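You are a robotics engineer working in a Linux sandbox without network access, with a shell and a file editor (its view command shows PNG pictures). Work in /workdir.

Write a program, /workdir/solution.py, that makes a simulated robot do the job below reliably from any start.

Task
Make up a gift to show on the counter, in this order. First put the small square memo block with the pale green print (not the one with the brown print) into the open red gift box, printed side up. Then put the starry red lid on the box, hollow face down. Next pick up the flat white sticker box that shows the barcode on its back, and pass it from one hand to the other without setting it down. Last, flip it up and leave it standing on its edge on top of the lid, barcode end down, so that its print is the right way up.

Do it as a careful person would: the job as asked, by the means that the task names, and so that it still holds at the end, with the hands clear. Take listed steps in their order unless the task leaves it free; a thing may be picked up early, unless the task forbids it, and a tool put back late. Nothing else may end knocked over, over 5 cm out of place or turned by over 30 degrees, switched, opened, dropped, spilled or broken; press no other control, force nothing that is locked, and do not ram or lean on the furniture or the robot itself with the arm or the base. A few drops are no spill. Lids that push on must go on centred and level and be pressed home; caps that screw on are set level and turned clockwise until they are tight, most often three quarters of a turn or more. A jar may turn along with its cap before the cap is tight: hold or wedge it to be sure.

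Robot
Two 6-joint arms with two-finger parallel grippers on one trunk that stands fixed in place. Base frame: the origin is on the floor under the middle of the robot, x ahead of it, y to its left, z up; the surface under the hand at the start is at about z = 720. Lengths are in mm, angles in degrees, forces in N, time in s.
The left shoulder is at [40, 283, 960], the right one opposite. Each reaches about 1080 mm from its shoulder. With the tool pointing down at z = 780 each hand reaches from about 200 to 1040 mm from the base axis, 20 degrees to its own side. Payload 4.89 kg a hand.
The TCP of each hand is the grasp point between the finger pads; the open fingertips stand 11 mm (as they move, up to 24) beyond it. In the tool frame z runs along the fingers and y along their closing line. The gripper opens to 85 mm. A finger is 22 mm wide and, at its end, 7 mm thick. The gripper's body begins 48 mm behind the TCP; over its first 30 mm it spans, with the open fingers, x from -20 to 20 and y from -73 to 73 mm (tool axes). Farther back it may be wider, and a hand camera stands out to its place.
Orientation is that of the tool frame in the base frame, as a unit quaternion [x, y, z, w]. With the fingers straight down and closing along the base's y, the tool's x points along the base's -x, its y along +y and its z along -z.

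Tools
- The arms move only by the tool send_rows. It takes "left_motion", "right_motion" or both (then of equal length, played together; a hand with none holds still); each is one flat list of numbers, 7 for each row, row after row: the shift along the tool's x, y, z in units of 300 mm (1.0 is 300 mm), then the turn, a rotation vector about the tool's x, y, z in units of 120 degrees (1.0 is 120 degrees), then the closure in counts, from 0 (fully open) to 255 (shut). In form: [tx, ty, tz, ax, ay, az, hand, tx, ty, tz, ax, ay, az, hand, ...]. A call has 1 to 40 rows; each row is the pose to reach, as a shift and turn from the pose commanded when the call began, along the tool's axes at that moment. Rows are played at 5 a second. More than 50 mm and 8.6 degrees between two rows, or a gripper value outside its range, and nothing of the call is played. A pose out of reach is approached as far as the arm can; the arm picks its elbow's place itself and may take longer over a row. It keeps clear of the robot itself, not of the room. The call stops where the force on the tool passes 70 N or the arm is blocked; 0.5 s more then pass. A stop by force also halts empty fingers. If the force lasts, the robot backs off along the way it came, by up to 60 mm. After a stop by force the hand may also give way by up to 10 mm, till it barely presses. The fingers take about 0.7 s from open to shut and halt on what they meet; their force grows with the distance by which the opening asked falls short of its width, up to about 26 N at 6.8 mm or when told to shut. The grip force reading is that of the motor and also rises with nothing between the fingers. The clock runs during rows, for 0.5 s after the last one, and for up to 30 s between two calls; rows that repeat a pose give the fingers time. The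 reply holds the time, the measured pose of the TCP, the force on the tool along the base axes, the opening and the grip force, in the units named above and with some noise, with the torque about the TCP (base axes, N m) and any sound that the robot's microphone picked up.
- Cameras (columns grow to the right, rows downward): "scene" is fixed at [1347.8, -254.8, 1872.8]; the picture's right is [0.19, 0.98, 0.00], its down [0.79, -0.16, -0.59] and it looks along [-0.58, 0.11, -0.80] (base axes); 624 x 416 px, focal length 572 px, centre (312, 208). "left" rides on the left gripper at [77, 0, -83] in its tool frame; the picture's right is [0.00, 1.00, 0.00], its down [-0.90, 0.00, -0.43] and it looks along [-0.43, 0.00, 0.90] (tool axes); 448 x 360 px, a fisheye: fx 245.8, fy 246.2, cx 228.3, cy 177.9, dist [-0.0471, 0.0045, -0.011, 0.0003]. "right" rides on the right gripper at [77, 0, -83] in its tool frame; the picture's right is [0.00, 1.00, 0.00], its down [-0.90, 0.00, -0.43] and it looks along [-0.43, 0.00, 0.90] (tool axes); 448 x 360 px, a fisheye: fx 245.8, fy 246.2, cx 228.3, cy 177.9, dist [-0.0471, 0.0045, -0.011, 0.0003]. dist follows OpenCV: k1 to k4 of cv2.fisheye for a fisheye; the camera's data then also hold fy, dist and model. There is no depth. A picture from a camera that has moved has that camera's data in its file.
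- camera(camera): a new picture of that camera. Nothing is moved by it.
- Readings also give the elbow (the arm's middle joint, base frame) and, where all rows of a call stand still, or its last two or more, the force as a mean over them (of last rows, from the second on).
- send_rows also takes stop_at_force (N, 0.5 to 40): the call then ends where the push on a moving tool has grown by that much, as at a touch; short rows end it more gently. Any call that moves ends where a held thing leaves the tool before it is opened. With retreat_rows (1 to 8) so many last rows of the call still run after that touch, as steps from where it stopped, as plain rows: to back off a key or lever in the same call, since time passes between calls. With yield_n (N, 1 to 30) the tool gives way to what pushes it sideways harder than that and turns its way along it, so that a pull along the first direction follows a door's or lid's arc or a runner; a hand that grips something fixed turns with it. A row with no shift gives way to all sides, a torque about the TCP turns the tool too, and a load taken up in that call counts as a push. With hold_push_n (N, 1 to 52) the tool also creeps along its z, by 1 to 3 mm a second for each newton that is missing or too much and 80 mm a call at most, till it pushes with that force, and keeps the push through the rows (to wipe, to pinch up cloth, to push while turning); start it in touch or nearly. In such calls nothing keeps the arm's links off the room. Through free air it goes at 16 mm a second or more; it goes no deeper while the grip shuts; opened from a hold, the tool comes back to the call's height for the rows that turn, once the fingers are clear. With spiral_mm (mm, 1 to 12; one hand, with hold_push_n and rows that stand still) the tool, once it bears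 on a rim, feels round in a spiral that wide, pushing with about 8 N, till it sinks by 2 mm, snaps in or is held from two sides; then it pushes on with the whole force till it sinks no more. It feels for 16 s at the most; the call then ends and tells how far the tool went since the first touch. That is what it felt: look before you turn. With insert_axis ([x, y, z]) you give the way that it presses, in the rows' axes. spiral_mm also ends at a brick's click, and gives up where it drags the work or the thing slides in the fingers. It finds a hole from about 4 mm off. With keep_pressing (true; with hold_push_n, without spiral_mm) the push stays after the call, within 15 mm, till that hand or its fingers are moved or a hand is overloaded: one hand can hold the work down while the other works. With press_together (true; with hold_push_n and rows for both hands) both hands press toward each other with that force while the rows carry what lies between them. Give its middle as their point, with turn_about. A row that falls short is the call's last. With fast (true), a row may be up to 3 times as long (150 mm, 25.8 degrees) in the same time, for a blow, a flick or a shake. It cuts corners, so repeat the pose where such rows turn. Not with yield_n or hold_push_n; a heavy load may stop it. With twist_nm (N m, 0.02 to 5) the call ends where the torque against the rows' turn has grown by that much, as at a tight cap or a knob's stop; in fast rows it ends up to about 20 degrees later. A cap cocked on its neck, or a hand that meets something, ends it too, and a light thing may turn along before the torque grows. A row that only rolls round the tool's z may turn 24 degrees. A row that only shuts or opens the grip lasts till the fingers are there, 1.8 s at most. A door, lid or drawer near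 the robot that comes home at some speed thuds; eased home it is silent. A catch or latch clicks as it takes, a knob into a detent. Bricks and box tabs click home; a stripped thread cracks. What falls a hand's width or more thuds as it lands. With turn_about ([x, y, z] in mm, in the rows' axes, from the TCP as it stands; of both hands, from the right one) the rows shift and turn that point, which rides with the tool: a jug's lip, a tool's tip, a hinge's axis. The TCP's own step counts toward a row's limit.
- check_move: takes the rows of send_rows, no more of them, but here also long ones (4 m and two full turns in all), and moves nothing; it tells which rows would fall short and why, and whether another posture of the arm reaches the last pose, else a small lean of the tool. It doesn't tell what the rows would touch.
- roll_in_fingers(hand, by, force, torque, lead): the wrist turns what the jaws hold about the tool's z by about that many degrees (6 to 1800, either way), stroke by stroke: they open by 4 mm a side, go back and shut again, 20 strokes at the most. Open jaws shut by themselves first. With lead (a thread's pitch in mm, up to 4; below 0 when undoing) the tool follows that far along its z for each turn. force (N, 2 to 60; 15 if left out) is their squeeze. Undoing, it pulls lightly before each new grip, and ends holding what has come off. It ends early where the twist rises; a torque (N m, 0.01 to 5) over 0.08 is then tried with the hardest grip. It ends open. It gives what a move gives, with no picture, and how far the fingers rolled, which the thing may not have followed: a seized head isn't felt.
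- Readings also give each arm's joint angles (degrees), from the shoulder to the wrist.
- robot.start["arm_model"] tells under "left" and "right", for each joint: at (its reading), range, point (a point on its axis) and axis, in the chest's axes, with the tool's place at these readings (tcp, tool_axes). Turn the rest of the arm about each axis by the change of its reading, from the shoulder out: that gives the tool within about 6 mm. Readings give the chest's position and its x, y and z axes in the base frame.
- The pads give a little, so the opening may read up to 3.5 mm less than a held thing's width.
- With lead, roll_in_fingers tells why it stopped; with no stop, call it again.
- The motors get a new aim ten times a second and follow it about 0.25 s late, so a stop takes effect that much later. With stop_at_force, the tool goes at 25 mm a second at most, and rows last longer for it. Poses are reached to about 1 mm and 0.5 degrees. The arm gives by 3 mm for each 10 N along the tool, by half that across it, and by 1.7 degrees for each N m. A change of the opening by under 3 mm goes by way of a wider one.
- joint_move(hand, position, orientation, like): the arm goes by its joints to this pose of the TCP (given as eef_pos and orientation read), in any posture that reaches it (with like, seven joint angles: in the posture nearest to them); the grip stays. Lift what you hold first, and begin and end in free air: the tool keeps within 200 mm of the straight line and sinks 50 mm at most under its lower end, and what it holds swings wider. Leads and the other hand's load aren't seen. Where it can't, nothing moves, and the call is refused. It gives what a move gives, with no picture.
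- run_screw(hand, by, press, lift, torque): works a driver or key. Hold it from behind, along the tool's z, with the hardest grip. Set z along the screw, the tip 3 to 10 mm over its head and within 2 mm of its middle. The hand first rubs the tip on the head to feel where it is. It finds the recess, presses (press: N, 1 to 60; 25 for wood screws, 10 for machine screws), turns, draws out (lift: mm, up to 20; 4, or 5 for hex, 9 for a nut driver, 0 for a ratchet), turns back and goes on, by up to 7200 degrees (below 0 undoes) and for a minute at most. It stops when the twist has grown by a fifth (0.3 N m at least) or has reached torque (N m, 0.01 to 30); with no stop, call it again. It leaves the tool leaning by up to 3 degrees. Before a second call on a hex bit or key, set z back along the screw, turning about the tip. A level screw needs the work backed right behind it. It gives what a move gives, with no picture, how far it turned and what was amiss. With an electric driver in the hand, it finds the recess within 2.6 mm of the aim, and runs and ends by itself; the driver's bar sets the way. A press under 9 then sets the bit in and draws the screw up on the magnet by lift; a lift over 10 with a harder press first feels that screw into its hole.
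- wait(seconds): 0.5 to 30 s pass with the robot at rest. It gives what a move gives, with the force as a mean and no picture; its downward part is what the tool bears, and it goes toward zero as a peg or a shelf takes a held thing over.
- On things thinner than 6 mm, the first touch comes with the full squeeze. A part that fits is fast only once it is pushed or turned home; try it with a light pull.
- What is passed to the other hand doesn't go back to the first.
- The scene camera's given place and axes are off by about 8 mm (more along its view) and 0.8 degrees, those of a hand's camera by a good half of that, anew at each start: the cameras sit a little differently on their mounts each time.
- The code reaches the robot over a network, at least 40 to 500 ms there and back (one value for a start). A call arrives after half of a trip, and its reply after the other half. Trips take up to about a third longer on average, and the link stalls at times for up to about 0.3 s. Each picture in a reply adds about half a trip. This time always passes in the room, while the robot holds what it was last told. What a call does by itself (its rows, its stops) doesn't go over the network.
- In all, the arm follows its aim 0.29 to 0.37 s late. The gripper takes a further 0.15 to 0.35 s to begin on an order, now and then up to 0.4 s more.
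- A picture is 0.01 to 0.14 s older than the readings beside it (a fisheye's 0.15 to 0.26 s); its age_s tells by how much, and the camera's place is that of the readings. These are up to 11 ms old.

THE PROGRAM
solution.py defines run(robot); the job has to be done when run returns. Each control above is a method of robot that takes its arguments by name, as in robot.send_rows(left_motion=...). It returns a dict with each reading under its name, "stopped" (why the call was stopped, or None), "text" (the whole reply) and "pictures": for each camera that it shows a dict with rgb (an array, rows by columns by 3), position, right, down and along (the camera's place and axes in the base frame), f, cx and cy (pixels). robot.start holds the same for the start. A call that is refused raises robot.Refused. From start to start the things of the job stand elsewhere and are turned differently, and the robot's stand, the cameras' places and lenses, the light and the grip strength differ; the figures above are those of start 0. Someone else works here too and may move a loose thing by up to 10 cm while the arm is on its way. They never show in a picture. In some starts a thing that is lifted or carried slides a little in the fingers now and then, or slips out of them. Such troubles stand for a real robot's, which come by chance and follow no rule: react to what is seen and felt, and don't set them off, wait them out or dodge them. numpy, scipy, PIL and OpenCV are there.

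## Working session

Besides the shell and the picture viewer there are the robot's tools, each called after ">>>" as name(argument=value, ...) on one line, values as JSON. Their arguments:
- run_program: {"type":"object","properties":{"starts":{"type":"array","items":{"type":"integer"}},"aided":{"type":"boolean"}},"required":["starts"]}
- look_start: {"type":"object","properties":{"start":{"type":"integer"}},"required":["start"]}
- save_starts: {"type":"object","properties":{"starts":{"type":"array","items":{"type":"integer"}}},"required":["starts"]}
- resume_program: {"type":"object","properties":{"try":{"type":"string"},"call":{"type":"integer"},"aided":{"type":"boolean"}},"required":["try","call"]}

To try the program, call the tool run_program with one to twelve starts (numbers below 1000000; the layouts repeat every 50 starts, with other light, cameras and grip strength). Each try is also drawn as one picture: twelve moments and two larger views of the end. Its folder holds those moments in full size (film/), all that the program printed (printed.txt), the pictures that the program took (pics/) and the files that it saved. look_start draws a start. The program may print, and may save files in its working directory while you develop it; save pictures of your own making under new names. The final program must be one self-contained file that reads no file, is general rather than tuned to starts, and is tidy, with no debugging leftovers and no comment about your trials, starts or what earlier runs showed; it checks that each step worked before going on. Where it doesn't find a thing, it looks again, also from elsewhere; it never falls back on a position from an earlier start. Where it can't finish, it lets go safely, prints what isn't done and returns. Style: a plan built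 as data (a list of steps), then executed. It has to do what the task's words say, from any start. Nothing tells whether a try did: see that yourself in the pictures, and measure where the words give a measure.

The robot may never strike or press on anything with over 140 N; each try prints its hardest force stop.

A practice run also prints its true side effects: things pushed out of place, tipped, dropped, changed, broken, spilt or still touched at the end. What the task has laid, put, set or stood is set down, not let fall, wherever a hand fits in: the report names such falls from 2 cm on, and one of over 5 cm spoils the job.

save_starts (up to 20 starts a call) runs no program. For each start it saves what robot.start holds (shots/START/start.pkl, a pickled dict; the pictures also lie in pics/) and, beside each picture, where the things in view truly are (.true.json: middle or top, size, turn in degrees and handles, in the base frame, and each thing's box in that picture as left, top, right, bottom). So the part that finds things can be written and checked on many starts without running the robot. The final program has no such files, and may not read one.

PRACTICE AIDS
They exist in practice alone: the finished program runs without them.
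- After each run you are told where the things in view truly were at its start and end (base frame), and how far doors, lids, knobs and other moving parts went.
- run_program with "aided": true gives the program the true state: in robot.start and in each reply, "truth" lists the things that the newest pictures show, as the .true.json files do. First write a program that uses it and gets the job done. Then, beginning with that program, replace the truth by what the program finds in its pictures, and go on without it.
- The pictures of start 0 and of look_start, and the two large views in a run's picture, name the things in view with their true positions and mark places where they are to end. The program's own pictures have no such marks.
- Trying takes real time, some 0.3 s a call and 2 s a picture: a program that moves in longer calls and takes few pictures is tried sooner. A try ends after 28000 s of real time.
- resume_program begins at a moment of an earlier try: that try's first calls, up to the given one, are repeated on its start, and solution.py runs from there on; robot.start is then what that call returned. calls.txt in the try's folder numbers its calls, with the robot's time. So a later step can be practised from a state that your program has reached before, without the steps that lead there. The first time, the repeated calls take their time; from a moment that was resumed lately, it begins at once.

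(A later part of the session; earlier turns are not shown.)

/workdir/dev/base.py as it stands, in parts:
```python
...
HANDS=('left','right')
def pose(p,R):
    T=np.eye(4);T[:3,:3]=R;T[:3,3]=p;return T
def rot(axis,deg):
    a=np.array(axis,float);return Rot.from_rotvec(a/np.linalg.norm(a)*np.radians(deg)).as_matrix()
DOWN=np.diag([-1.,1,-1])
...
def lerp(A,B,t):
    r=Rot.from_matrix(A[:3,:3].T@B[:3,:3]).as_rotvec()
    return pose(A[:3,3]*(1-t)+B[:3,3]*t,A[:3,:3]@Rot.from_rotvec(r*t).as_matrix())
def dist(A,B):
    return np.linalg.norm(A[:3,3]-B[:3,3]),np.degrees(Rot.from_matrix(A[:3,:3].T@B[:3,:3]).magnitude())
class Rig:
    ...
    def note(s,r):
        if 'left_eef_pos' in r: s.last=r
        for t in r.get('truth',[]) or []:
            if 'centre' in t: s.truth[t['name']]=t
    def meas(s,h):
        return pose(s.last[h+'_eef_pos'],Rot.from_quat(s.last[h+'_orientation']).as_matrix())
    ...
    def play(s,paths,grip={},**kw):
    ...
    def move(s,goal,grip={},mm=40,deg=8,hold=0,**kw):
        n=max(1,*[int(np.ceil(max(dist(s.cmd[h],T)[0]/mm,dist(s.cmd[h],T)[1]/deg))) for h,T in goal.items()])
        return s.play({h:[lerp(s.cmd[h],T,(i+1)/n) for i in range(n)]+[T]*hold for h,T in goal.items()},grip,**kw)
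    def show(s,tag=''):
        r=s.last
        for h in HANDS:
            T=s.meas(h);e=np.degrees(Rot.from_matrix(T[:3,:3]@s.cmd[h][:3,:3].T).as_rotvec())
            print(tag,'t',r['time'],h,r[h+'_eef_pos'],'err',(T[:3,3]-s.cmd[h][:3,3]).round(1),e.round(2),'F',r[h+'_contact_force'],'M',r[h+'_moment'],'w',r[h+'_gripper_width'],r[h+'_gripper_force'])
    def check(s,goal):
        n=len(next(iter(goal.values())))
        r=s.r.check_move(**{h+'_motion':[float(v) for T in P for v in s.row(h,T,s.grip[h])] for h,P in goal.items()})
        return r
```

View /workdir/dev/v.png

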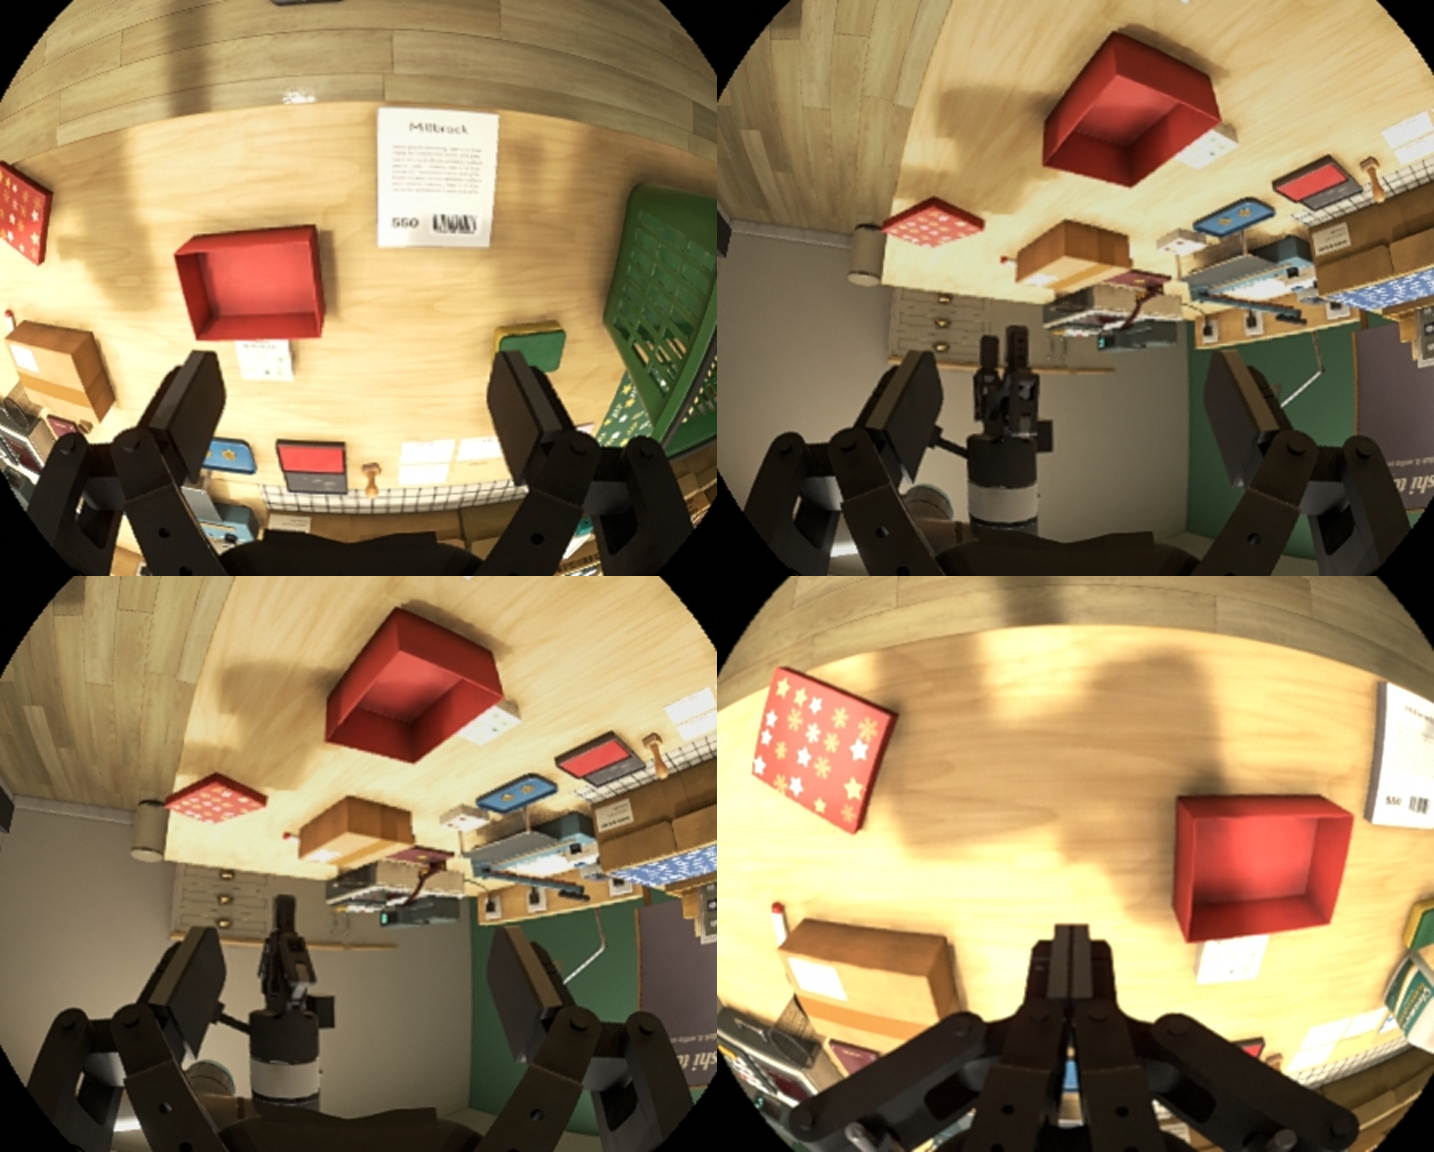

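```bash
cd /workdir; cat > dev/e2.py <<'E'
def tip(w): return 24-56.85+np.sqrt(57.15**2-(w/2-5.9)**2)
def counts(w): return int(round((85-w)*3))
def run(robot):
    g=Rig(robot)
    def tr(tag,n='gift box lid'):
        g.note(robot.camera(camera='scene'));t=g.truth[n];print(tag,t['centre'],t['yaw'],t['tilt'],t['foot_top_z'],'box',g.truth['red gift box']['centre'],g.truth['red gift box']['yaw']);return t
    def one(h,tag):
        r=g.last;print(tag,r['time'],r[h+'_eef_pos'],'F',r[h+'_contact_force'],r.get(h+'_mean force'),'M',r[h+'_moment'],r[h+'_gripper_width'],r['stopped'])
    h='right'
    for w in (85,40,0):
        g.move({h:pose([680,-350,720+tip(w)+10],DOWN)},{h:counts(w)},hold=3)
        g.move({h:pose([680,-350,720+tip(w)-4],DOWN)},mm=1,stop_at_force=3);one(h,f'touch {w} {tip(w):.1f}')
        g.note(robot.wait(seconds=1));one(h,'  wait')
    g.move({h:pose([680,-350,820],DOWN)},{h:counts(70)})
    t=tr('lid');c=np.array(t['centre']);R=rot(Z,t['yaw'])@DOWN
    g.move({h:pose([c[0],c[1],820],R)});g.move({h:pose([c[0],c[1],740+tip(70)+5],R)})
    g.move({h:pose([c[0],c[1],740+tip(70)-4],R)},mm=1,stop_at_force=3);one(h,'touch lid')
    A=g.cmd[h].copy();B=pose(A[:3,3]+[40,-30,0],rot(Z,40)@A[:3,:3])
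    r=g.move({h:B},mm=10,deg=5,hold_push_n=5);one(h,'drag');print(r['text'][:300]);tr('after drag')
    A=g.cmd[h].copy();B=pose(A[:3,3]+[-30,30,0],rot(Z,-50)@A[:3,:3])
    r=g.move({h:B},mm=10,deg=5);one(h,'drag plain');tr('after drag')
    B=g.cmd[h].copy();B[2,3]+=100;g.move({h:B},{h:0})
    t=tr('lid');L=pose(t['centre'],rot(Z,t['yaw']))
    lean=25
    def hands(L,gap):
        out={}
        for h,s in (('left',1),('right',-1)):
            n=s*L[:3,1];z=-n*np.sin(np.radians(lean))-Z*np.cos(np.radians(lean));x=-n*np.cos(np.radians(lean))+Z*np.sin(np.radians(lean))
            p=L[:3,3]+n*(59+gap)+Z*2
            out[h]=pose(p-z*11-x*11,np.c_[x,np.cross(z,x),z])
        return out
    up=lambda L,d:pose(L[:3,3]+Z*d,L[:3,:3])
    print(g.check({h:[T] for h,T in hands(L,0).items()})['text'])
    g.move(hands(up(L,100),12));g.move(hands(L,12),mm=20);g.show('down')
    robot.camera(camera='left');robot.camera(camera='right')
    g.move(hands(L,1),mm=3);g.show('near')
    st={h:[g.cmd[h]]*8 for h in HANDS}
    D=np.linalg.inv(g.cmd['right'])@L
    r=g.play(st,hold_push_n=8,press_together=True,turn_about=[float(v) for v in D[:3,3]]);print(r['text'][-400:]);g.show('press')
    g.note(robot.wait(seconds=1));g.show('wait')
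    r=g.move({h:up(g.cmd[h],70) for h in HANDS},mm=10,hold_push_n=8,press_together=True);g.show('lift')
    t=tr('lifted');g.note(robot.wait(seconds=3));g.show('wait');robot.camera(camera='left');robot.camera(camera='right')
    L=pose(t['centre'],rot(Z,t['yaw']));b=g.truth['red gift box']
    B=pose([*b['centre'][:2],t['centre'][2]],rot(Z,b['yaw']-180))
    rel={h:np.linalg.inv(L)@g.cmd[h] for h in HANDS}
    P=[lerp(L,B,(i+1)/20) for i in range(20)]
    g.play({h:[T@rel[h] for T in P] for h in HANDS},hold_push_n=8,press_together=True);g.show('carry');tr('over');robot.camera(camera='left');robot.camera(camera='right')
    for i in range(5):
        r=g.move({h:up(g.cmd[h],-6) for h in HANDS},mm=2,hold_push_n=8,press_together=True);g.show('lower')
    tr('down')
    g.move(hands(pose([*b['centre'][:2],g.truth['gift box lid']['centre'][2]],B[:3,:3]),12),mm=3);tr('released')
    g.move({h:up(g.cmd[h],100) for h in HANDS});tr('end')
E
cat dev/base.py dev/e2.py > solution.py
```

```text
(no output)
```

>>> run_program(starts=[24], aided=true)

```text
start 24: the program ran to its end; ended at 69 s after 47 calls; force stops 1, the hardest at 78 N; side effects: gift lid was dropped, not set down; gift box lid was let fall 7 cm into its place; picture: runs/005_start24/film.png
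truly, at the start (base frame, mm): memo block middle [901.0, -171.0, 731.0], turned 58.0 degrees; red gift box top [783.0, 38.0, 721.0], turned 144.0 degrees; gift box lid middle [619.0, -192.0, 730.0], turned -26.0 degrees; red gift box middle [783.0, 38.0, 750.0], turned 144.0 degrees; winter sticker box middle [591.0, 180.0, 729.0], turned -90.0 degrees; shopping basket right handle middle [681.0, 453.0, 954.0], turned to 90.0 degrees (shut 90.0, open -12.0); spray bottle trigger middle [878.0, 325.0, 945.0], turned to -0.0 degrees (shut 0.0, open 20.0); sponge middle [805.0, 320.0, 736.0]; spray bottle middle [915.0, 325.0, 855.0], turned 0.0 degrees; shopping basket middle [680.0, 615.0, 835.0], turned -90.0 degrees; parcel middle [860.0, -420.0, 755.0], turned -93.0 degrees; gift card middle [1015.0, 300.0, 720.0], turned -90.0 degrees; stamp card middle [1015.0, 205.0, 720.0], turned -90.0 degrees
truly, at the end (base frame, mm): memo block middle [901.0, -171.0, 731.0], turned 58.0 degrees; red gift box top [783.0, 39.0, 721.0], turned 144.0 degrees; gift box lid middle [646.0, -152.0, 730.0], turned -32.0 degrees; red gift box middle [783.0, 39.0, 750.0], turned 144.0 degrees; winter sticker box middle [591.0, 180.0, 729.0], turned -90.0 degrees; rubber stamp middle [1050.0, 115.0, 752.0], turned -75.0 degrees; ink pad middle [1055.0, 20.0, 728.0], turned -90.0 degrees; spray bottle middle [915.0, 325.0, 855.0], turned 0.0 degrees; sponge middle [805.0, 320.0, 736.0]; stamp card middle [1015.0, 205.0, 720.0], turned -90.0 degrees; two-unit coin middle [1032.0, -125.0, 725.0], turned -90.0 degrees; stamp card middle [1078.0, 205.0, 720.0], turned -90.0 degrees; coin dish middle [1032.0, -150.0, 727.0], turned -90.0 degrees; two-unit coin middle [1032.0, -170.0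, 725.0], turned -60.0 degrees; shopping basket right handle middle [681.0, 453.0, 954.0], turned to 90.0 degrees (shut 90.0, open -12.0); memo block middle [1028.0, -280.0, 731.0], turned -86.0 degrees
truly, parts that move: shopping basket right handle turns from 90 (shut) to -12 (open) degrees: 90 at the start, 90 to 90 on the way, 90 at the end; spray bottle trigger turns from 0 (shut) to 20 (open) degrees: -0 at the start, -0 to -0 on the way, -0 at the end
 left [664.3, -125.7, 806.6] err [0. 0. 0.] [0. 0. 0.] F [3.8, 6.0, 0.1] M [0.05, -0.01, -0.01] w 85.4 0.5
lift t 48.5 right [587.0, -250.0, 805.4] err [0. 0. 0.] [0. 0. 0.] F [-4.2, -5.5, -0.6] M [-0.05, -0.03, -0.01] w 85.1 0.3
lifted [626.0, -188.0, 800.0] -32.0 0 [790.0, 810.0] box [783.0, 38.0, 750.0] 144.0
wait t 52.2 left [664.3, -125.7, 806.7] err [0.  0.  0.1] [ 0.11  0.03 -0.08] F [4.0, 6.1, 0.2] M [0.02, -0.06, -0.02] w 85.4 0.7
wait t 52.2 right [587.1, -250.0, 805.6] err [0.1 0.  0.2] [0. 0. 0.] F [-4.0, -5.3, -0.3] M [-0.02, 0.02, 0.05] w 85.1 0.0
carry t 57.2 left [807.3, 71.4, 806.8] err [0. 0. 0.] [0. 0. 0.] F [5.0, 4.1, 0.6] M [-0.55, 0.49, -0.04] w 85.4 0.0
carry t 57.2 right [759.4, 5.5, 807.7] err [0. 0. 0.] [0. 0. 0.] F [-4.2, -5.0, -0.7] M [0.5, -0.45, 0.12] w 85.1 0.1
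over [646.0, -152.0, 730.0] -32.0 0 [720.0, 740.0] box [783.0, 38.0, 750.0] 144.0
lower t 59.0 left [806.5, 71.9, 800.7] err [0. 0. 0.] [0. 0. 0.] F [4.7, 5.4, 0.6] M [-0.61, 0.46, -0.08] w 85.4 0.0
lower t 59.0 right [759.4, 6.5, 801.2] err [0. 0. 0.] [0. 0. 0.] F [-4.7, -6.1, -0.5] M [0.59, -0.45, 0.08] w 85.1 0.0
lower t 60.4 left [807.1, 71.5, 794.7] err [0. 0. 0.] [0. 0. 0.] F [4.6, 5.1, 0.2] M [-0.64, 0.57, -0.01] w 85.4 0.0
lower t 60.4 right [760.0, 6.2, 795.6] err [0. 0. 0.] [0. 0. 0.] F [-5.4, -5.9, -0.6] M [0.6, -0.53, 0.08] w 85.1 0.1
lower t 61.7 left [806.8, 71.7, 788.7] err [0. 0. 0.] [0. 0. 0.] F [5.2, 6.2, 0.3] M [-0.65, 0.56, -0.06] w 85.4 0.2
lower t 61.7 right [759.9, 6.3, 789.4] err [0. 0. 0.] [0. 0. 0.] F [-4.1, -5.2, 0.2] M [0.63, -0.52, 0.11] w 85.1 0.1
lower t 63.1 left [806.9, 71.3, 782.5] err [0. 0. 0.] [0. 0. 0.] F [5.6, 6.0, 0.7] M [-0.68, 0.62, -0.06] w 85.4 0.1
lower t 63.1 right [760.2, 6.4, 783.1] err [0. 0. 0.] [0. 0. 0.] F [-5.9, -6.2, 0.4] M [0.67, -0.62, 0.07] w 85.1 0.1
lower t 64.5 left [806.4, 70.7, 779.2] err [0. 0. 0.] [0. 0. 0.] F [4.2, 5.3, 4.5] M [-0.81, 0.68, -0.05] w 85.4 0.6
lower t 64.5 right [760.2, 6.8, 779.5] err [0. 0. 0.] [0. 0. 0.] F [-5.3, -5.3, 2.5] M [0.74, -0.65, 0.13] w 85.1 0.1
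down [646.0, -152.0, 730.0] -32.0 0 [720.0, 740.0] box [784.0, 38.0, 750.0] 144.0
STOP stopped in row 12 (left hand): the force on the tool passed its limit at 78 N (the readings are from after the stop) (hand on the other arm); the commanded pose is now the measured one
released [646.0, -152.0, 730.0] -32.0 0 [720.0, 740.0] box [785.0, 38.0, 750.0] 144.0
end [646.0, -152.0, 730.0] -32.0 0 [720.0, 740.0] box [783.0, 39.0, 750.0] 144.0
```

```bash
cd /workdir; head -42 runs/005_start24/printed.txt | cut -c1-220; ls runs/005_start24/pics/*.png; ls runs/005_start24/film
```

```text
STOP stopped in row 13 (right hand): the force on the tool changed by as much as was asked; the commanded pose now lies on the row's line, as far along as the tool got
touch 85 11.0 6.2 [680.4, -350.3, 730.9] F [-0.7, 0.1, 0.8] None M [-0.03, 0.01, 0.03] 85.5 stopped in row 13 (right hand): the force on the tool changed by as much as was asked; the commanded pose now lies on the row's 
  wait 7.8 [680.3, -350.4, 730.9] F [-0.4, 0.5, -0.1] [0.17, 0.04, 0.01] M [0.02, 0.02, 0.0] 85.5 None
STOP stopped in row 14 (right hand): the force on the tool changed by as much as was asked; the commanded pose now lies on the row's line, as far along as the tool got
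touch 40 22.5 12.7 [679.1, -350.4, 742.4] F [0.2, 0.3, 0.0] None M [-0.02, 0.01, 0.02] 40.7 stopped in row 14 (right hand): the force on the tool changed by as much as was asked; the commanded pose now lies on the row's 
  wait 14.3 [680.0, -350.9, 742.2] F [0.6, -0.6, -0.2] [0.02, -0.09, 0.08] M [0.02, 0.03, 0.02] 40.7 None
STOP stopped in row 12 (right hand): the force on the tool changed by as much as was asked; the commanded pose now lies on the row's line, as far along as the tool got
touch 0 24.0 18.9 [680.1, -349.5, 744.1] F [0.0, 0.0, 0.1] None M [0.0, 0.01, 0.02] 0.0 stopped in row 12 (right hand): the force on the tool changed by as much as was asked; the commanded pose now lies on the row's line
  wait 20.5 [680.6, -348.8, 743.9] F [0.2, 0.8, 0.4] [-0.2, -0.15, -0.03] M [0.0, 0.01, 0.01] 0.0 None
lid [619.0, -192.0, 730.0] -26.0 0 [720.0, 740.0] box [783.0, 38.0, 750.0] 144.0
STOP stopped in row 8 (right hand): the force on the tool changed by as much as was asked; the commanded pose now lies on the row's line, as far along as the tool got
touch lid 27.7 [619.6, -191.5, 756.4] F [-1.1, 0.5, 1.9] None M [0.06, 0.01, 0.01] 70.9 stopped in row 8 (right hand): the force on the tool changed by as much as was asked; the commanded pose now lies on the row's line,
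drag 31.0 [659.3, -221.6, 756.1] F [-1.4, 1.0, 5.9] None M [0.01, 0.06, -0.06] 69.4 None
time: 31.0
left_eef_pos: [657.2, 254.7, 964.3]
left_orientation: [0.0, 1.0, 0.0, 0.0]
left_contact_force: [0.2, -0.5, -1.2]
left_moment: [0.0, -0.01, 0.01]
left_gripper_width: 85.4
left_gripper_force: 0.1
left_joint angles: [3.0, 19.9, 0.0, 93.2, 113.1, 90.0, 3.0]
left_elbow: [204.8, 402.9, 1359.1]

after drag [640.0, -215.0, 730.0] -13.0 0 [720.0, 740.0] box [783.0, 38.0, 750.0] 144.0
drag plain 33.9 [630.4, -191.7, 756.2] F [-0.5, -1.8, 5.0] None M [0.03, 0.01, 0.03] 69.6 None
after drag [626.0, -188.0, 730.0] -32.0 0 [720.0, 740.0] box [783.0, 38.0, 750.0] 144.0
lid [626.0, -188.0, 730.0] -32.0 0 [720.0, 740.0] box [783.0, 38.0, 750.0] 144.0
every row is in reach
down t 40.5 left [670.3, -114.5, 738.2] err [-1.1  0.9  0.9] [ 0.12  0.15 -0.19] F [0.7, 0.4, -0.2] M [0.0, 0.02, 0.02] w 85.4 0.0
down t 40.5 right [579.0, -259.4, 735.3] err [-1.6  1.2 -2. ] [-0.42  0.09 -0.13] F [1.1, 0.2, 1.1] M [0.02, -0.02, -0.05] w 85.1 0.1
near t 42.4 left [664.8, -124.9, 736.3] err [-0.7 -0.2 -1. ] [ 0.12  0.15 -0.19] F [-0.2, -0.5, 0.1] M [0.0, 0.05, 0.0] w 85.4 0.1
near t 42.4 right [586.3, -251.1, 735.6] err [-0.2  0.2 -1.7] [-0.42  0.09 -0.13] F [0.0, 0.6, -0.7] M [0.01, 0.01, 0.03] w 85.1 0.1
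: [-0.01, 0.0, -0.04]
right_gripper_width: 85.1
right_gripper_force: 0.2
right_joint angles: [-5.9, 34.8, 0.0, 127.1, 173.5, 68.3, 118.7]
right_elbow: [301.5, -439.7, 1313.1]
left joints allow a turn about the tool's z of: [250.0, -90.0]
right joints allow a turn about the tool's z of: [50.0, -290.0]
chest position: [0.1, -0.1, 960.0]
chest axes: [[1.0, 0.0, 0.0], [0.0, 1.0, 0.0], [0.0, 0.0, 1.0]]
press t 44.7 left [664.6, -125.6, 736.6] err [0. 0. 0.] [0. 0. 0.] F [4.0, 6.8, -0.1] M [0.03, -0.02, -0.09] w 85.4 0.2
runs/005_start24/pics/000_left.png
runs/005_start24/pics/000_right.png
runs/005_start24/pics/000_scene.png
runs/005_start24/pics/014_scene.png
runs/005_start24/pics/020_scene.png
runs/005_start24/pics/022_scene.png
runs/005_start24/pics/024_scene.png
runs/005_start24/pics/029_left.png
runs/005_start24/pics/030_right.png
runs/005_start24/pics/036_scene.png
runs/005_start24/pics/038_left.png
runs/005_start24/pics/039_right.png
runs/005_start24/pics/042_scene.png
runs/005_start24/pics/043_left.png
runs/005_start24/pics/044_right.png
runs/005_start24/pics/051_scene.png
runs/005_start24/pics/053_scene.png
runs/005_start24/pics/055_scene.png
00_0s.png
01_13s.png
02_19s.png
03_28s.png
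04_34s.png
05_35s.png
06_46s.png
07_49s.png
08_57s.png
09_65s.png
10_68s.png
11_69s.png
```

View /workdir/runs/005_start24/film.png

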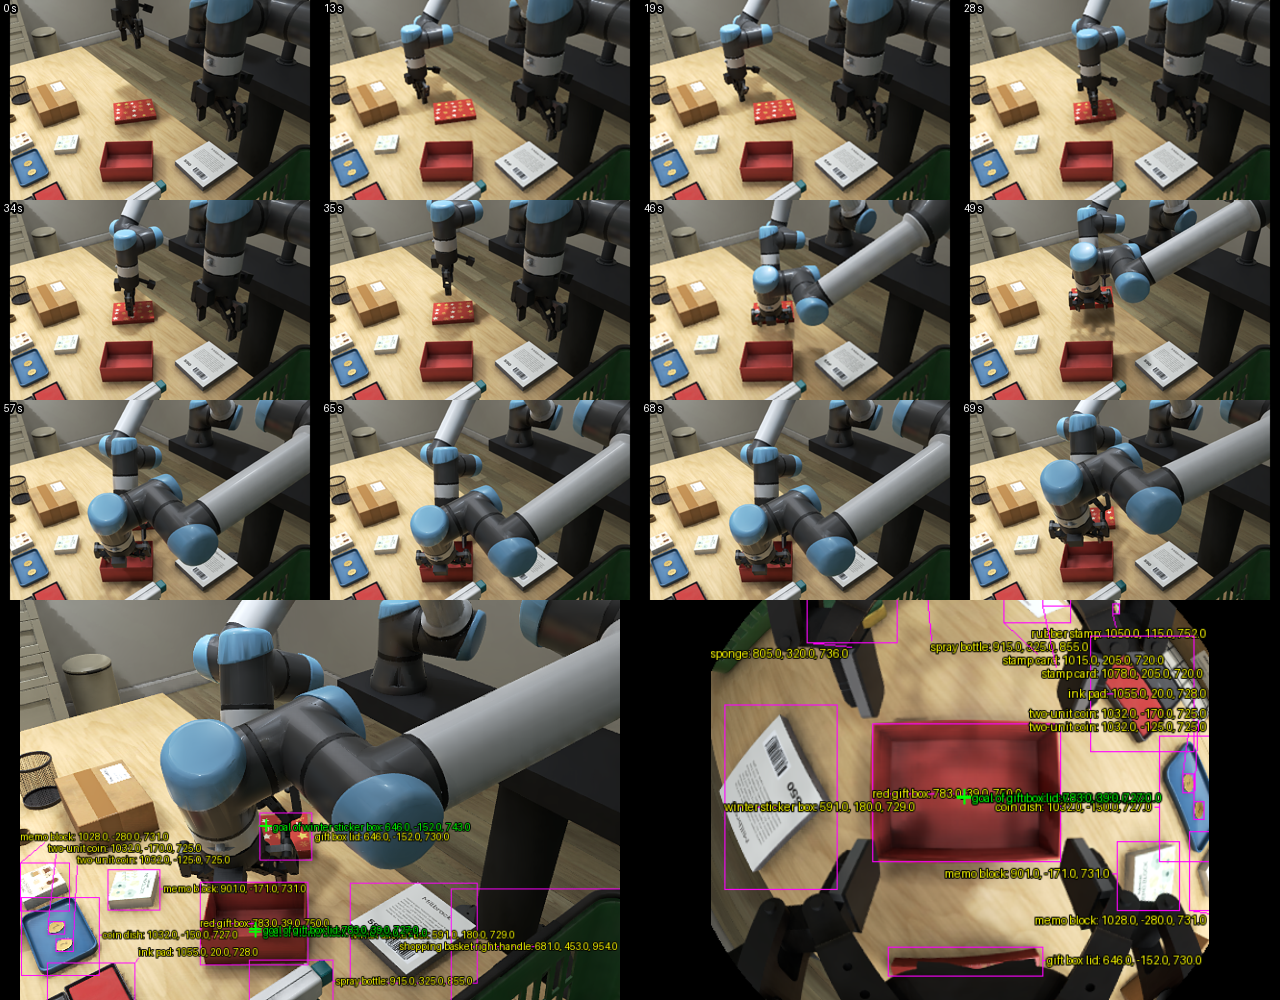

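```bash
cd /workdir; sed -n 28,42p runs/005_start24/calls.txt | tr '\n' ';'; cat > dev/e3.py <<'E'
def run(robot):
    g=Rig(robot)
    up=lambda L,d:pose(L[:3,3]+Z*d,L[:3,:3])
    def st(tag):
        r=g.last;l,rr=g.meas('left'),g.meas('right')
        print(tag,r['time'],'sep %.1f'%np.linalg.norm(l[:3,3]-rr[:3,3]),'z',l[2,3],rr[2,3],'F',r['left_contact_force'],r['right_contact_force'],'M',r['left_moment'],r['stopped'])
        return np.linalg.norm(l[:3,3]-rr[:3,3])>135
    def tr(tag,n='gift box lid'):
        g.note(robot.camera(camera='left'));t=g.truth[n];m=(g.meas('left')[:3,3]+g.meas('right')[:3,3])/2;print('   ',tag,t['centre'],t['yaw'],t['tilt'],'mid',m.round(1))
    st('start')
    n=g.meas('left')[:3,3]-g.meas('right')[:3,3];n[2]=0;n/=np.linalg.norm(n)
    def carry(d,yaw,step,**kw):
        m=(g.cmd['left'][:3,3]+g.cmd['right'][:3,3])/2;L=pose(m,np.eye(3));B=pose(m+d,rot(Z,yaw))
        k=int(np.ceil(max(np.linalg.norm(d),abs(yaw)*2)/step));rel={h:np.linalg.inv(L)@g.cmd[h] for h in HANDS}
        g.play({h:[lerp(L,B,(i+1)/k)@rel[h] for i in range(k)] for h in HANDS},**kw)
        return st(f'carry {np.round(d)} {yaw} {step} {kw.get("hold_push_n")}')
    P=dict(hold_push_n=16,press_together=True)
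    g.play({h:[g.cmd[h]]*6 for h in HANDS},**P);st('press');tr('')
    for step in (4,8,14,25):
        if not carry(n*100,0,step,**P):return
        if not carry(-n*100,0,step,**P):return
        tr('')
    for step in (4,8):
        if not carry(0*n,30,step,**P):return
        if not carry(0*n,-30,step,**P):return
        tr('')
    for step in (4,8,14):
        if not carry(n*100,0,step):return
        if not carry(-n*100,0,step):return
        tr('')
E
cat dev/base.py dev/e3.py > solution.py
```

```text
28 46.3 s wait;29 48.5 s send_rows;30 48.5 s camera;31 52.2 s wait;32 52.3 s camera;33 52.4 s camera;34 57.2 s send_rows;35 57.3 s camera;36 57.4 s camera;37 57.6 s camera;38 59.0 s send_rows;39 60.4 s send_rows;40 61.7 s send_rows;41 63.1 s send_rows;42 64.5 s send_rows;
```

>>> resume_program(try="runs/005_start24", call=31, aided=true)

```text
start 24: the program ran to its end; ended at 58 s after 3 calls; force stops 0; side effects: none; picture: runs/006_start24/film.png
truly, at the start (base frame, mm): memo block middle [901.0, -171.0, 731.0], turned 58.0 degrees; red gift box top [783.0, 38.0, 721.0], turned 144.0 degrees; gift box lid middle [619.0, -192.0, 730.0], turned -26.0 degrees; red gift box middle [783.0, 38.0, 750.0], turned 144.0 degrees; winter sticker box middle [591.0, 180.0, 729.0], turned -90.0 degrees; shopping basket right handle middle [681.0, 453.0, 954.0], turned to 90.0 degrees (shut 90.0, open -12.0); spray bottle trigger middle [878.0, 325.0, 945.0], turned to -0.0 degrees (shut 0.0, open 20.0); sponge middle [805.0, 320.0, 736.0]; spray bottle middle [915.0, 325.0, 855.0], turned 0.0 degrees; shopping basket middle [680.0, 615.0, 835.0], turned -90.0 degrees; parcel middle [860.0, -420.0, 755.0], turned -93.0 degrees; gift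 card middle [1015.0, 300.0, 720.0], turned -90.0 degrees; stamp card middle [1015.0, 205.0, 720.0], turned -90.0 degrees
truly, at the end (base frame, mm): memo block middle [901.0, -171.0, 731.0], turned 58.0 degrees; red gift box top [783.0, 38.0, 721.0], turned 144.0 degrees; gift box lid middle [632.0, -207.0, 730.0], turned -14.0 degrees; red gift box middle [783.0, 38.0, 750.0], turned 144.0 degrees; winter sticker box middle [591.0, 180.0, 729.0], turned -90.0 degrees; parcel middle [860.0, -420.0, 755.0], turned -93.0 degrees; two-unit coin middle [1032.0, -125.0, 725.0], turned -90.0 degrees; coin dish middle [1032.0, -150.0, 727.0], turned -90.0 degrees; two-unit coin middle [1032.0, -170.0, 725.0], turned -60.0 degrees; ink pad middle [1055.0, 20.0, 728.0], turned -90.0 degrees; memo block middle [1028.0, -280.0, 731.0], turned -86.0 degrees; stamp card middle [1015.0, 205.0, 720.0], turned -90.0 degrees
truly, parts that move: shopping basket right handle turns from 90 (shut) to -12 (open) degrees: 90 at the start, 90 to 90 on the way, 90 at the end; spray bottle trigger turns from 0 (shut) to 20 (open) degrees: -0 at the start, -0 to -0 on the way, -0 at the end
start 49.9 sep 137.6 z 806.5 807.4 F [0.2, 0.4, -0.8] [0.1, 0.4, 0.0] M [-0.02, -0.02, 0.02] None
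press 51.8 sep 82.9 z 807.1 807.5 F [0.5, 3.4, 0.1] [0.4, -3.7, 0.9] M [-0.41, 0.04, -0.07] None
     [632.0, -207.0, 730.0] -14.0 0 mid [ 658.2 -205.3  807.3]
carry [  9. 100.   0.] 0 4 16 57.8 sep 73.7 z 807.8 808.1 F [1.1, 16.4, -2.0] [-1.0, -16.2, 2.2] M [-1.8, 0.16, -0.12] None
```

```bash
cd /workdir; python3 - <<'E'
s=open('dev/e3.py').read()
pre='''    t=g.truth['gift box lid'];L=pose(t['centre'],rot(Z,t['yaw']))
    lean=25
    def hands(L,gap):
        out={}
        for h,s in (('left',1),('right',-1)):
            n=s*L[:3,1];z=-n*np.sin(np.radians(lean))-Z*np.cos(np.radians(lean));x=-n*np.cos(np.radians(lean))+Z*np.sin(np.radians(lean))
            p=L[:3,3]+n*(59+gap)+Z*2
            out[h]=pose(p-z*11-x*11,np.c_[x,np.cross(z,x),z])
        return out
    g.move(hands(up(L,100),12));g.move(hands(L,12),mm=20);g.move(hands(L,1),mm=3)
    g.play({h:[g.cmd[h]]*8 for h in HANDS},hold_push_n=16,press_together=True);st('pr')
    g.move({h:up(g.cmd[h],15) for h in HANDS},mm=4,hold_push_n=16,press_together=True)
'''
s=s.replace("    st('start')\n",pre+"    st('start')\n").replace(">135",">125")
open('dev/e3.py','w').write(s)
E
cat dev/base.py dev/e3.py > solution.py
```

```text
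(no output)
```

>>> run_program(starts=[24], aided=true)

```text
start 24: the program ran to its end; ended at 35 s after 14 calls; force stops 0; side effects: gift lid is still touched; picture: runs/007_start24/film.png
truly, at the start (base frame, mm): memo block middle [901.0, -171.0, 731.0], turned 58.0 degrees; red gift box top [783.0, 38.0, 721.0], turned 144.0 degrees; gift box lid middle [619.0, -192.0, 730.0], turned -26.0 degrees; red gift box middle [783.0, 38.0, 750.0], turned 144.0 degrees; winter sticker box middle [591.0, 180.0, 729.0], turned -90.0 degrees; shopping basket right handle middle [681.0, 453.0, 954.0], turned to 90.0 degrees (shut 90.0, open -12.0); spray bottle trigger middle [878.0, 325.0, 945.0], turned to -0.0 degrees (shut 0.0, open 20.0); sponge middle [805.0, 320.0, 736.0]; spray bottle middle [915.0, 325.0, 855.0], turned 0.0 degrees; shopping basket middle [680.0, 615.0, 835.0], turned -90.0 degrees; parcel middle [860.0, -420.0, 755.0], turned -93.0 degrees; gift card middle [1015.0, 300.0, 720.0], turned -90.0 degrees; stamp card middle [1015.0, 205.0, 720.0], turned -90.0 degrees
truly, at the end (base frame, mm): memo block middle [901.0, -171.0, 731.0], turned 58.0 degrees; red gift box top [783.0, 38.0, 721.0], turned 144.0 degrees; gift box lid middle [661.0, -106.0, 730.0], turned -25.0 degrees; red gift box middle [783.0, 38.0, 750.0], turned 144.0 degrees; winter sticker box middle [591.0, 180.0, 729.0], turned -90.0 degrees; parcel middle [860.0, -420.0, 755.0], turned -93.0 degrees; two-unit coin middle [1032.0, -125.0, 725.0], turned -90.0 degrees; ink pad middle [1055.0, 20.0, 728.0], turned -90.0 degrees; coin dish middle [1032.0, -150.0, 727.0], turned -90.0 degrees; two-unit coin middle [1032.0, -170.0, 725.0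], turned -60.0 degrees; memo block middle [1028.0, -280.0, 731.0], turned -86.0 degrees; spray bottle middle [915.0, 325.0, 855.0], turned 0.0 degrees
truly, parts that move: shopping basket right handle turns from 90 (shut) to -12 (open) degrees: 90 at the start, 90 to 90 on the way, 90 at the end; spray bottle trigger turns from 0 (shut) to 20 (open) degrees: -0 at the start, -0 to -0 on the way, -0 at the end
pr 9.6 sep 145.9 z 737.6 736.4 F [6.6, 15.4, 1.0] [-5.9, -15.9, -0.3] M [0.09, -0.02, -0.19] None
start 11.2 sep 145.9 z 752.0 751.4 F [5.5, 14.7, 0.3] [-4.5, -14.8, 0.1] M [0.1, -0.02, -0.13] None
press 13.1 sep 146.2 z 752.1 751.4 F [6.4, 14.9, -0.6] [-7.3, -15.7, 0.4] M [0.05, -0.05, -0.09] None
     [620.0, -192.0, 745.0] -26.0 0 mid [ 619.9 -191.6  751.8]
carry [44. 90.  0.] 0 4 16 19.2 sep 146.2 z 751.6 751.9 F [7.8, 15.3, -1.0] [-6.6, -15.6, 0.1] M [0.07, -0.07, -0.08] None
carry [-44. -90.  -0.] 0 4 16 25.2 sep 146.0 z 752.0 751.1 F [6.7, 14.5, 0.5] [-5.8, -16.1, 0.1] M [0.09, -0.05, -0.15] None
     [620.0, -192.0, 745.0] -26.0 0 mid [ 620.  -191.9  751.6]
carry [44. 90.  0.] 0 8 16 28.7 sep 146.4 z 751.2 752.3 F [2.2, 6.7, -0.2] [-1.7, -6.4, -0.4] M [-0.02, -0.04, -0.03] None
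carry [-44. -90.  -0.] 0 8 16 32.1 sep 146.4 z 751.5 752.6 F [2.7, 4.0, -0.3] [-2.3, -3.4, 0.6] M [0.05, 0.04, 0.06] None
     [619.0, -192.0, 745.0] -26.0 1 mid [ 619.4 -191.6  752. ]
carry [44. 90.  0.] 0 14 16 34.6 sep 123.1 z 751.2 752.7 F [-0.1, 0.7, -0.1] [-0.1, 0.0, 1.2] M [0.0, -0.03, 0.0] None
```

```bash
cd /workdir; cat > dev/e4.py <<'E'
def tip(w): return 24-56.85+np.sqrt(57.15**2-(w/2-5.9)**2)
def counts(w): return int(round((85-w)*3))
def run(robot):
    g=Rig(robot)
    up=lambda L,d:pose(L[:3,3]+Z*d,L[:3,:3])
    sh=lambda L,d:pose(L[:3,3]+np.array(d),L[:3,:3])
    def st(tag):
        r=g.last;l,rr=g.meas('left'),g.meas('right')
        print(tag,r['time'],'sep %.1f'%np.linalg.norm(l[:3,3]-rr[:3,3]),'mid',((l[:3,3]+rr[:3,3])/2).round(1),'F',r['left_contact_force'],r['right_contact_force'],(r['stopped'] or '')[:60])
    def one(h,tag):
        r=g.last;print(tag,r['time'],r[h+'_eef_pos'],'F',r[h+'_contact_force'],r.get(h+'_mean force'),'M',r[h+'_moment'],r[h+'_gripper_width'],r[h+'_gripper_force'],r[h+'_joint angles'],(r['stopped'] or '')[:60])
    def tr(tag,n='gift box lid',c='scene'):
        g.note(robot.camera(camera=c));t=g.truth[n];print('   ',tag,t['centre'],t['yaw'],t['tilt'],t['foot_top_z'],'box',g.truth['red gift box']['centre'],g.truth['red gift box']['yaw']);return t
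    def drag(h,c,top,d,w,F,R):
        g.move({h:pose([c[0],c[1],top+70],R)},{h:counts(w)});g.move({h:pose([c[0],c[1],top+tip(w)+4],R)})
        g.move({h:pose([c[0],c[1],top+tip(w)-4],R)},mm=2,stop_at_force=3)
        g.move({h:sh(g.cmd[h],d)},mm=6,hold_push_n=F);one(h,'drag')
        g.move({h:up(g.cmd[h],80)})
    t=g.truth['gift box lid'];drag('right',t['centre'],740,[50,-20,0],60,5,DOWN);t=tr('lid dragged by 50,-20')
    L=pose(t['centre'],rot(Z,t['yaw']))
    lean=25
    def hands(L,gap):
        out={}
        for h,s in (('left',1),('right',-1)):
            n=s*L[:3,1];z=-n*np.sin(np.radians(lean))-Z*np.cos(np.radians(lean));x=-n*np.cos(np.radians(lean))+Z*np.sin(np.radians(lean))
            p=L[:3,3]+n*(59+gap)+Z*2
            out[h]=pose(p-z*11-x*11,np.c_[x,np.cross(z,x),z])
        return out
    P=dict(hold_push_n=16,press_together=True)
    g.move(hands(up(L,100),12),{'left':0,'right':0});g.move(hands(L,12),mm=20);g.move(hands(L,1),mm=3)
    g.play({h:[g.cmd[h]]*8 for h in HANDS},**P);st('pr')
    rel={h:np.linalg.inv(g.meas(h))@L for h in HANDS}
    def held():
        a,b=[(g.meas(h)@rel[h]) for h in HANDS];return lerp(a,b,.5)
    def carry(B,step=4,**kw):
        A=held();d,a=dist(A,B);k=max(2,int(np.ceil(max(d,a*2)/step)));rl={h:np.linalg.inv(A)@g.cmd[h] for h in HANDS}
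        g.play({h:[lerp(A,B,(i+1)/k)@rl[h] for i in range(k)] for h in HANDS},**P,**kw)
        st('carry');print('      err',(held()[:3,3]-B[:3,3]).round(1),np.degrees(Rot.from_matrix(held()[:3,:3]@B[:3,:3].T).as_rotvec()).round(2))
    carry(up(L,70));b=g.truth['red gift box'];B=pose([*b['centre'][:2],800],rot(Z,b['yaw']-180))
    for f in (.34,.5,1): carry(lerp(held(),B,f))
    tr('over',c='left')
    carry(up(B,-6),2);carry(up(B,-6),2)
    for z in (-10,-14,-20,-26,-29,-31): carry(up(B,z),1)
    tr('down',c='left')
    g.move(hands(held(),12),mm=3);g.move({h:up(g.cmd[h],100) for h in HANDS});tr('released',c='left')
    g.move({'left':pose([600,200,1000],DOWN),'right':pose([600,-200,1000],DOWN)})
    N='winter sticker box';s=g.truth[N];drag('left',np.array(s['centre'])+[8,0,0],738,[-50,0,0],60,5,DOWN);s=tr('dragged',N,'left')
    c=np.array(s['centre'])
    def pinch(c,side,beta,cam,back=0):
        z=rot(Z,-side*beta)@X;x=np.cross(Z,z)*cam
        return pose(c+[-74+16,side*40,0]-z*back,np.c_[x,np.cross(z,x),z])
    A=pinch(c,1,35,1,70)
    g.move({'left':up(A,200)});g.move({'left':A},{'left':counts(50)});robot.camera(camera='left');g.move({'left':pinch(c,1,35,1)},mm=15);one('left','at')
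    g.move({'left':g.cmd['left']},{'left':255});one('left','shut')
    g.move({'left':up(g.cmd['left'],60)},mm=10,hold=4);one('left','lifted');s=tr('lifted',N,'left');c=np.array(s['centre'])
    A=pinch(c,-1,35,-1,70);print(g.check({'right':[up(A,150),A,pinch(c,-1,35,-1)]})['text'])
    g.move({'right':up(A,150)});g.move({'right':A},{'right':counts(50)});robot.camera(camera='right');g.move({'right':pinch(c,-1,35,-1)},mm=15);one('right','at')
    g.move({'right':g.cmd['right']},{'right':255});one('right','shut');one('left','')
    g.move({'left':g.cmd['left']},{'left':counts(50)});g.move({'left':pinch(c,1,35,1,70)},mm=15);g.move({'left':up(g.cmd['left'],250)});one('right','has');s=tr('passed',N)
    g.move({'left':pose([520,400,1080],DOWN)})
    S=pose(c,np.eye(3));G=np.linalg.inv(S)@pinch(c,-1,35,-1)
    E=pose([*b['centre'][:2],782+74],rot(Z,-60)@rot(Y,90))
    g.move({'right':up(S,140)@G},mm=25);g.move({'right':up(E,50)@G},mm=25,deg=5);tr('flipped',N)
    g.move({'right':up(E,6)@G},mm=10);g.move({'right':up(E,-6)@G},mm=1,stop_at_force=3);one('right','touch');tr('touch',N)
    g.move({'right':g.cmd['right']},{'right':counts(50)});A=g.cmd['right'];g.move({'right':sh(A,-A[:3,2]*70)},mm=10);tr('end',N);robot.camera(camera='left')
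E
cat dev/base.py dev/e4.py > solution.py
```

```text
(no output)
```

>>> run_program(starts=[24], aided=true)

```text
start 24: the program ran to its end; ended at 115 s after 62 calls; force stops 0; side effects: none; picture: runs/008_start24/film.png
truly, at the start (base frame, mm): memo block middle [901.0, -171.0, 731.0], turned 58.0 degrees; red gift box top [783.0, 38.0, 721.0], turned 144.0 degrees; gift box lid middle [619.0, -192.0, 730.0], turned -26.0 degrees; red gift box middle [783.0, 38.0, 750.0], turned 144.0 degrees; winter sticker box middle [591.0, 180.0, 729.0], turned -90.0 degrees; shopping basket right handle middle [681.0, 453.0, 954.0], turned to 90.0 degrees (shut 90.0, open -12.0); spray bottle trigger middle [878.0, 325.0, 945.0], turned to -0.0 degrees (shut 0.0, open 20.0); sponge middle [805.0, 320.0, 736.0]; spray bottle middle [915.0, 325.0, 855.0], turned 0.0 degrees; shopping basket middle [680.0, 615.0, 835.0], turned -90.0 degrees; parcel middle [860.0, -420.0, 755.0], turned -93.0 degrees; gift card middle [1015.0, 300.0, 720.0], turned -90.0 degrees; stamp card middle [1015.0, 205.0, 720.0], turned -90.0 degrees
truly, at the end (base frame, mm): memo block middle [901.0, -171.0, 731.0], turned 58.0 degrees; gift box lid middle [783.0, 38.0, 772.0], turned -36.0 degrees; red gift box middle [782.0, 38.0, 750.0], turned 144.0 degrees; winter sticker box middle [779.0, 42.0, 856.0], turned -150.0 degrees; shopping basket right handle middle [681.0, 453.0, 954.0], turned to 90.0 degrees (shut 90.0, open -12.0); shopping basket middle [680.0, 615.0, 835.0], turned -90.0 degrees; shopping basket left handle middle [681.0, 777.0, 954.0], turned to 90.0 degrees (shut 90.0, open -12.0); spray bottle trigger middle [881.0, 324.0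, 945.0], turned to -0.0 degrees (shut 0.0, open 20.0); sponge middle [805.0, 320.0, 736.0]; ink pad middle [1055.0, 20.0, 728.0], turned -90.0 degrees; spray bottle middle [918.0, 325.0, 855.0], turned 1.0 degrees; rubber stamp middle [1050.0, 115.0, 752.0], turned -75.0 degrees; two-unit coin middle [1032.0, -125.0, 725.0], turned -90.0 degrees; coin dish middle [1032.0, -150.0, 727.0], turned -90.0 degrees; two-unit coin middle [1032.0, -170.0, 725.0], turned -60.0 degrees; stamp card middle [1015.0, 205.0, 720.0], turned -90.0 degrees
truly, parts that move: shopping basket right handle turns from 90 (shut) to -12 (open) degrees: 90 at the start, 90 to 90 on the way, 90 at the end; spray bottle trigger turns from 0 (shut) to 20 (open) degrees: -0 at the start, -0 to -0 on the way, -0 at the end; shopping basket left handle turns from 90 (shut) to -12 (open) degrees: 90 at the start, 90 to 90 on the way, 90 at the end
05]
carry 52.3 sep 145.9 mid [784.6  38.3 776.8] F [7.9, 12.2, 7.1] [-9.5, -15.9, 5.5] 
      err [0.2 0.1 1.4] [ 0.01 -0.14  0.02]
    down [784.0, 38.0, 771.0] -36.0 0 [761.0, 781.0] box [783.0, 38.0, 749.0] 144.0
    released [783.0, 37.0, 772.0] -36.0 0 [762.0, 782.0] box [782.0, 38.0, 750.0] 144.0
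STOP stopped in row 3 (left hand): the force on the tool changed by as much as was asked; the commanded pose now lies on the row's line, as far along as the tool got
drag 66.3 [545.6, 172.2, 756.7] F [2.9, -0.4, 6.3] None M [0.06, -0.06, -0.03] 60.9 0.8 [12.8, 30.3, 0.0, 116.6, 146.9, 90.0, 13.0] 
    dragged [546.0, 179.0, 729.0] -90.0 90 [720.0, 738.0] box [782.0, 38.0, 750.0] 144.0
at 74.6 [530.4, 219.0, 874.7] F [-0.3, 0.2, 0.6] None M [0.01, 0.01, -0.01] 50.5 0.1 [5.5, 47.2, 0.0, 145.3, 262.0, 85.1, -67.9] 
shut 76.2 [530.4, 219.1, 874.7] F [0.1, 0.4, -0.1] [-0.08, 0.13, 0.0] M [0.0, -0.03, 0.0] 0.0 21.2 [5.5, 47.2, 0.0, 145.3, 262.0, 85.0, -67.9] 
lifted 79.0 [552.8, 239.3, 928.0] F [0.1, 0.0, -0.1] [0.23, 0.21, -0.2] M [0.01, -0.02, 0.0] 0.0 21.0 [0.9, 34.3, 0.0, 146.1, 249.6, 80.7, -69.5] 
    lifted [546.0, 179.0, 729.0] -90.0 90 [720.0, 738.0] box [782.0, 38.0, 750.0] 144.0
every row is in reach
at 87.0 [487.2, 145.8, 736.2] F [-6.6, -3.6, -1.1] None M [-0.13, 0.19, -0.07] 51.2 1.3 [45.6, 80.9, 0.0, 92.6, 263.0, 100.4, -89.7] 
shut 88.6 [484.6, 145.2, 733.1] F [-14.1, -4.8, -1.0] [-11.85, -4.06, -2.09] M [-0.12, 0.37, -0.08] 17.7 29.6 [45.7, 80.8, 0.0, 93.1, 262.7, 100.3, -89.4] 
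 88.6 [552.7, 239.3, 928.1] F [-0.3, 0.5, 0.5] [0.08, -0.1, -0.02] M [-0.01, -0.02, 0.0] 0.0 21.3 [0.9, 34.3, 0.0, 146.1, 249.6, 80.7, -69.5] 
has 94.5 [484.6, 145.3, 733.3] F [-14.6, -3.6, -0.8] None M [-0.12, 0.37, -0.03] 17.7 29.7 [45.7, 80.7, 0.0, 93.2, 262.7, 100.3, -89.4] 
    passed [547.0, 180.0, 732.0] -89.0 89 [720.0, 743.0] box [782.0, 38.0, 750.0] 144.0
    flipped [779.0, 40.0, 907.0] -150.0 2 [831.0, 983.0] box [782.0, 38.0, 750.0] 144.0
STOP stopped in row 9 (right hand): the force on the tool changed by as much as was asked; the commanded pose now lies on the row's line, as far along as the tool got
touch 110.4 [750.6, 25.4, 921.8] F [-0.7, -1.3, 0.1] None M [0.01, -0.02, 0.02] 17.5 30.1 [22.0, 39.1, 0.0, 86.5, 160.7, 85.0, -6.6] stopped in row 9 (right hand): the force on the tool changed
    touch [779.0, 42.0, 857.0] -150.0 1 [782.0, 933.0] box [782.0, 38.0, 750.0] 144.0
    end [779.0, 42.0, 856.0] -150.0 0 [782.0, 930.0] box [782.0, 38.0, 750.0] 144.0
```

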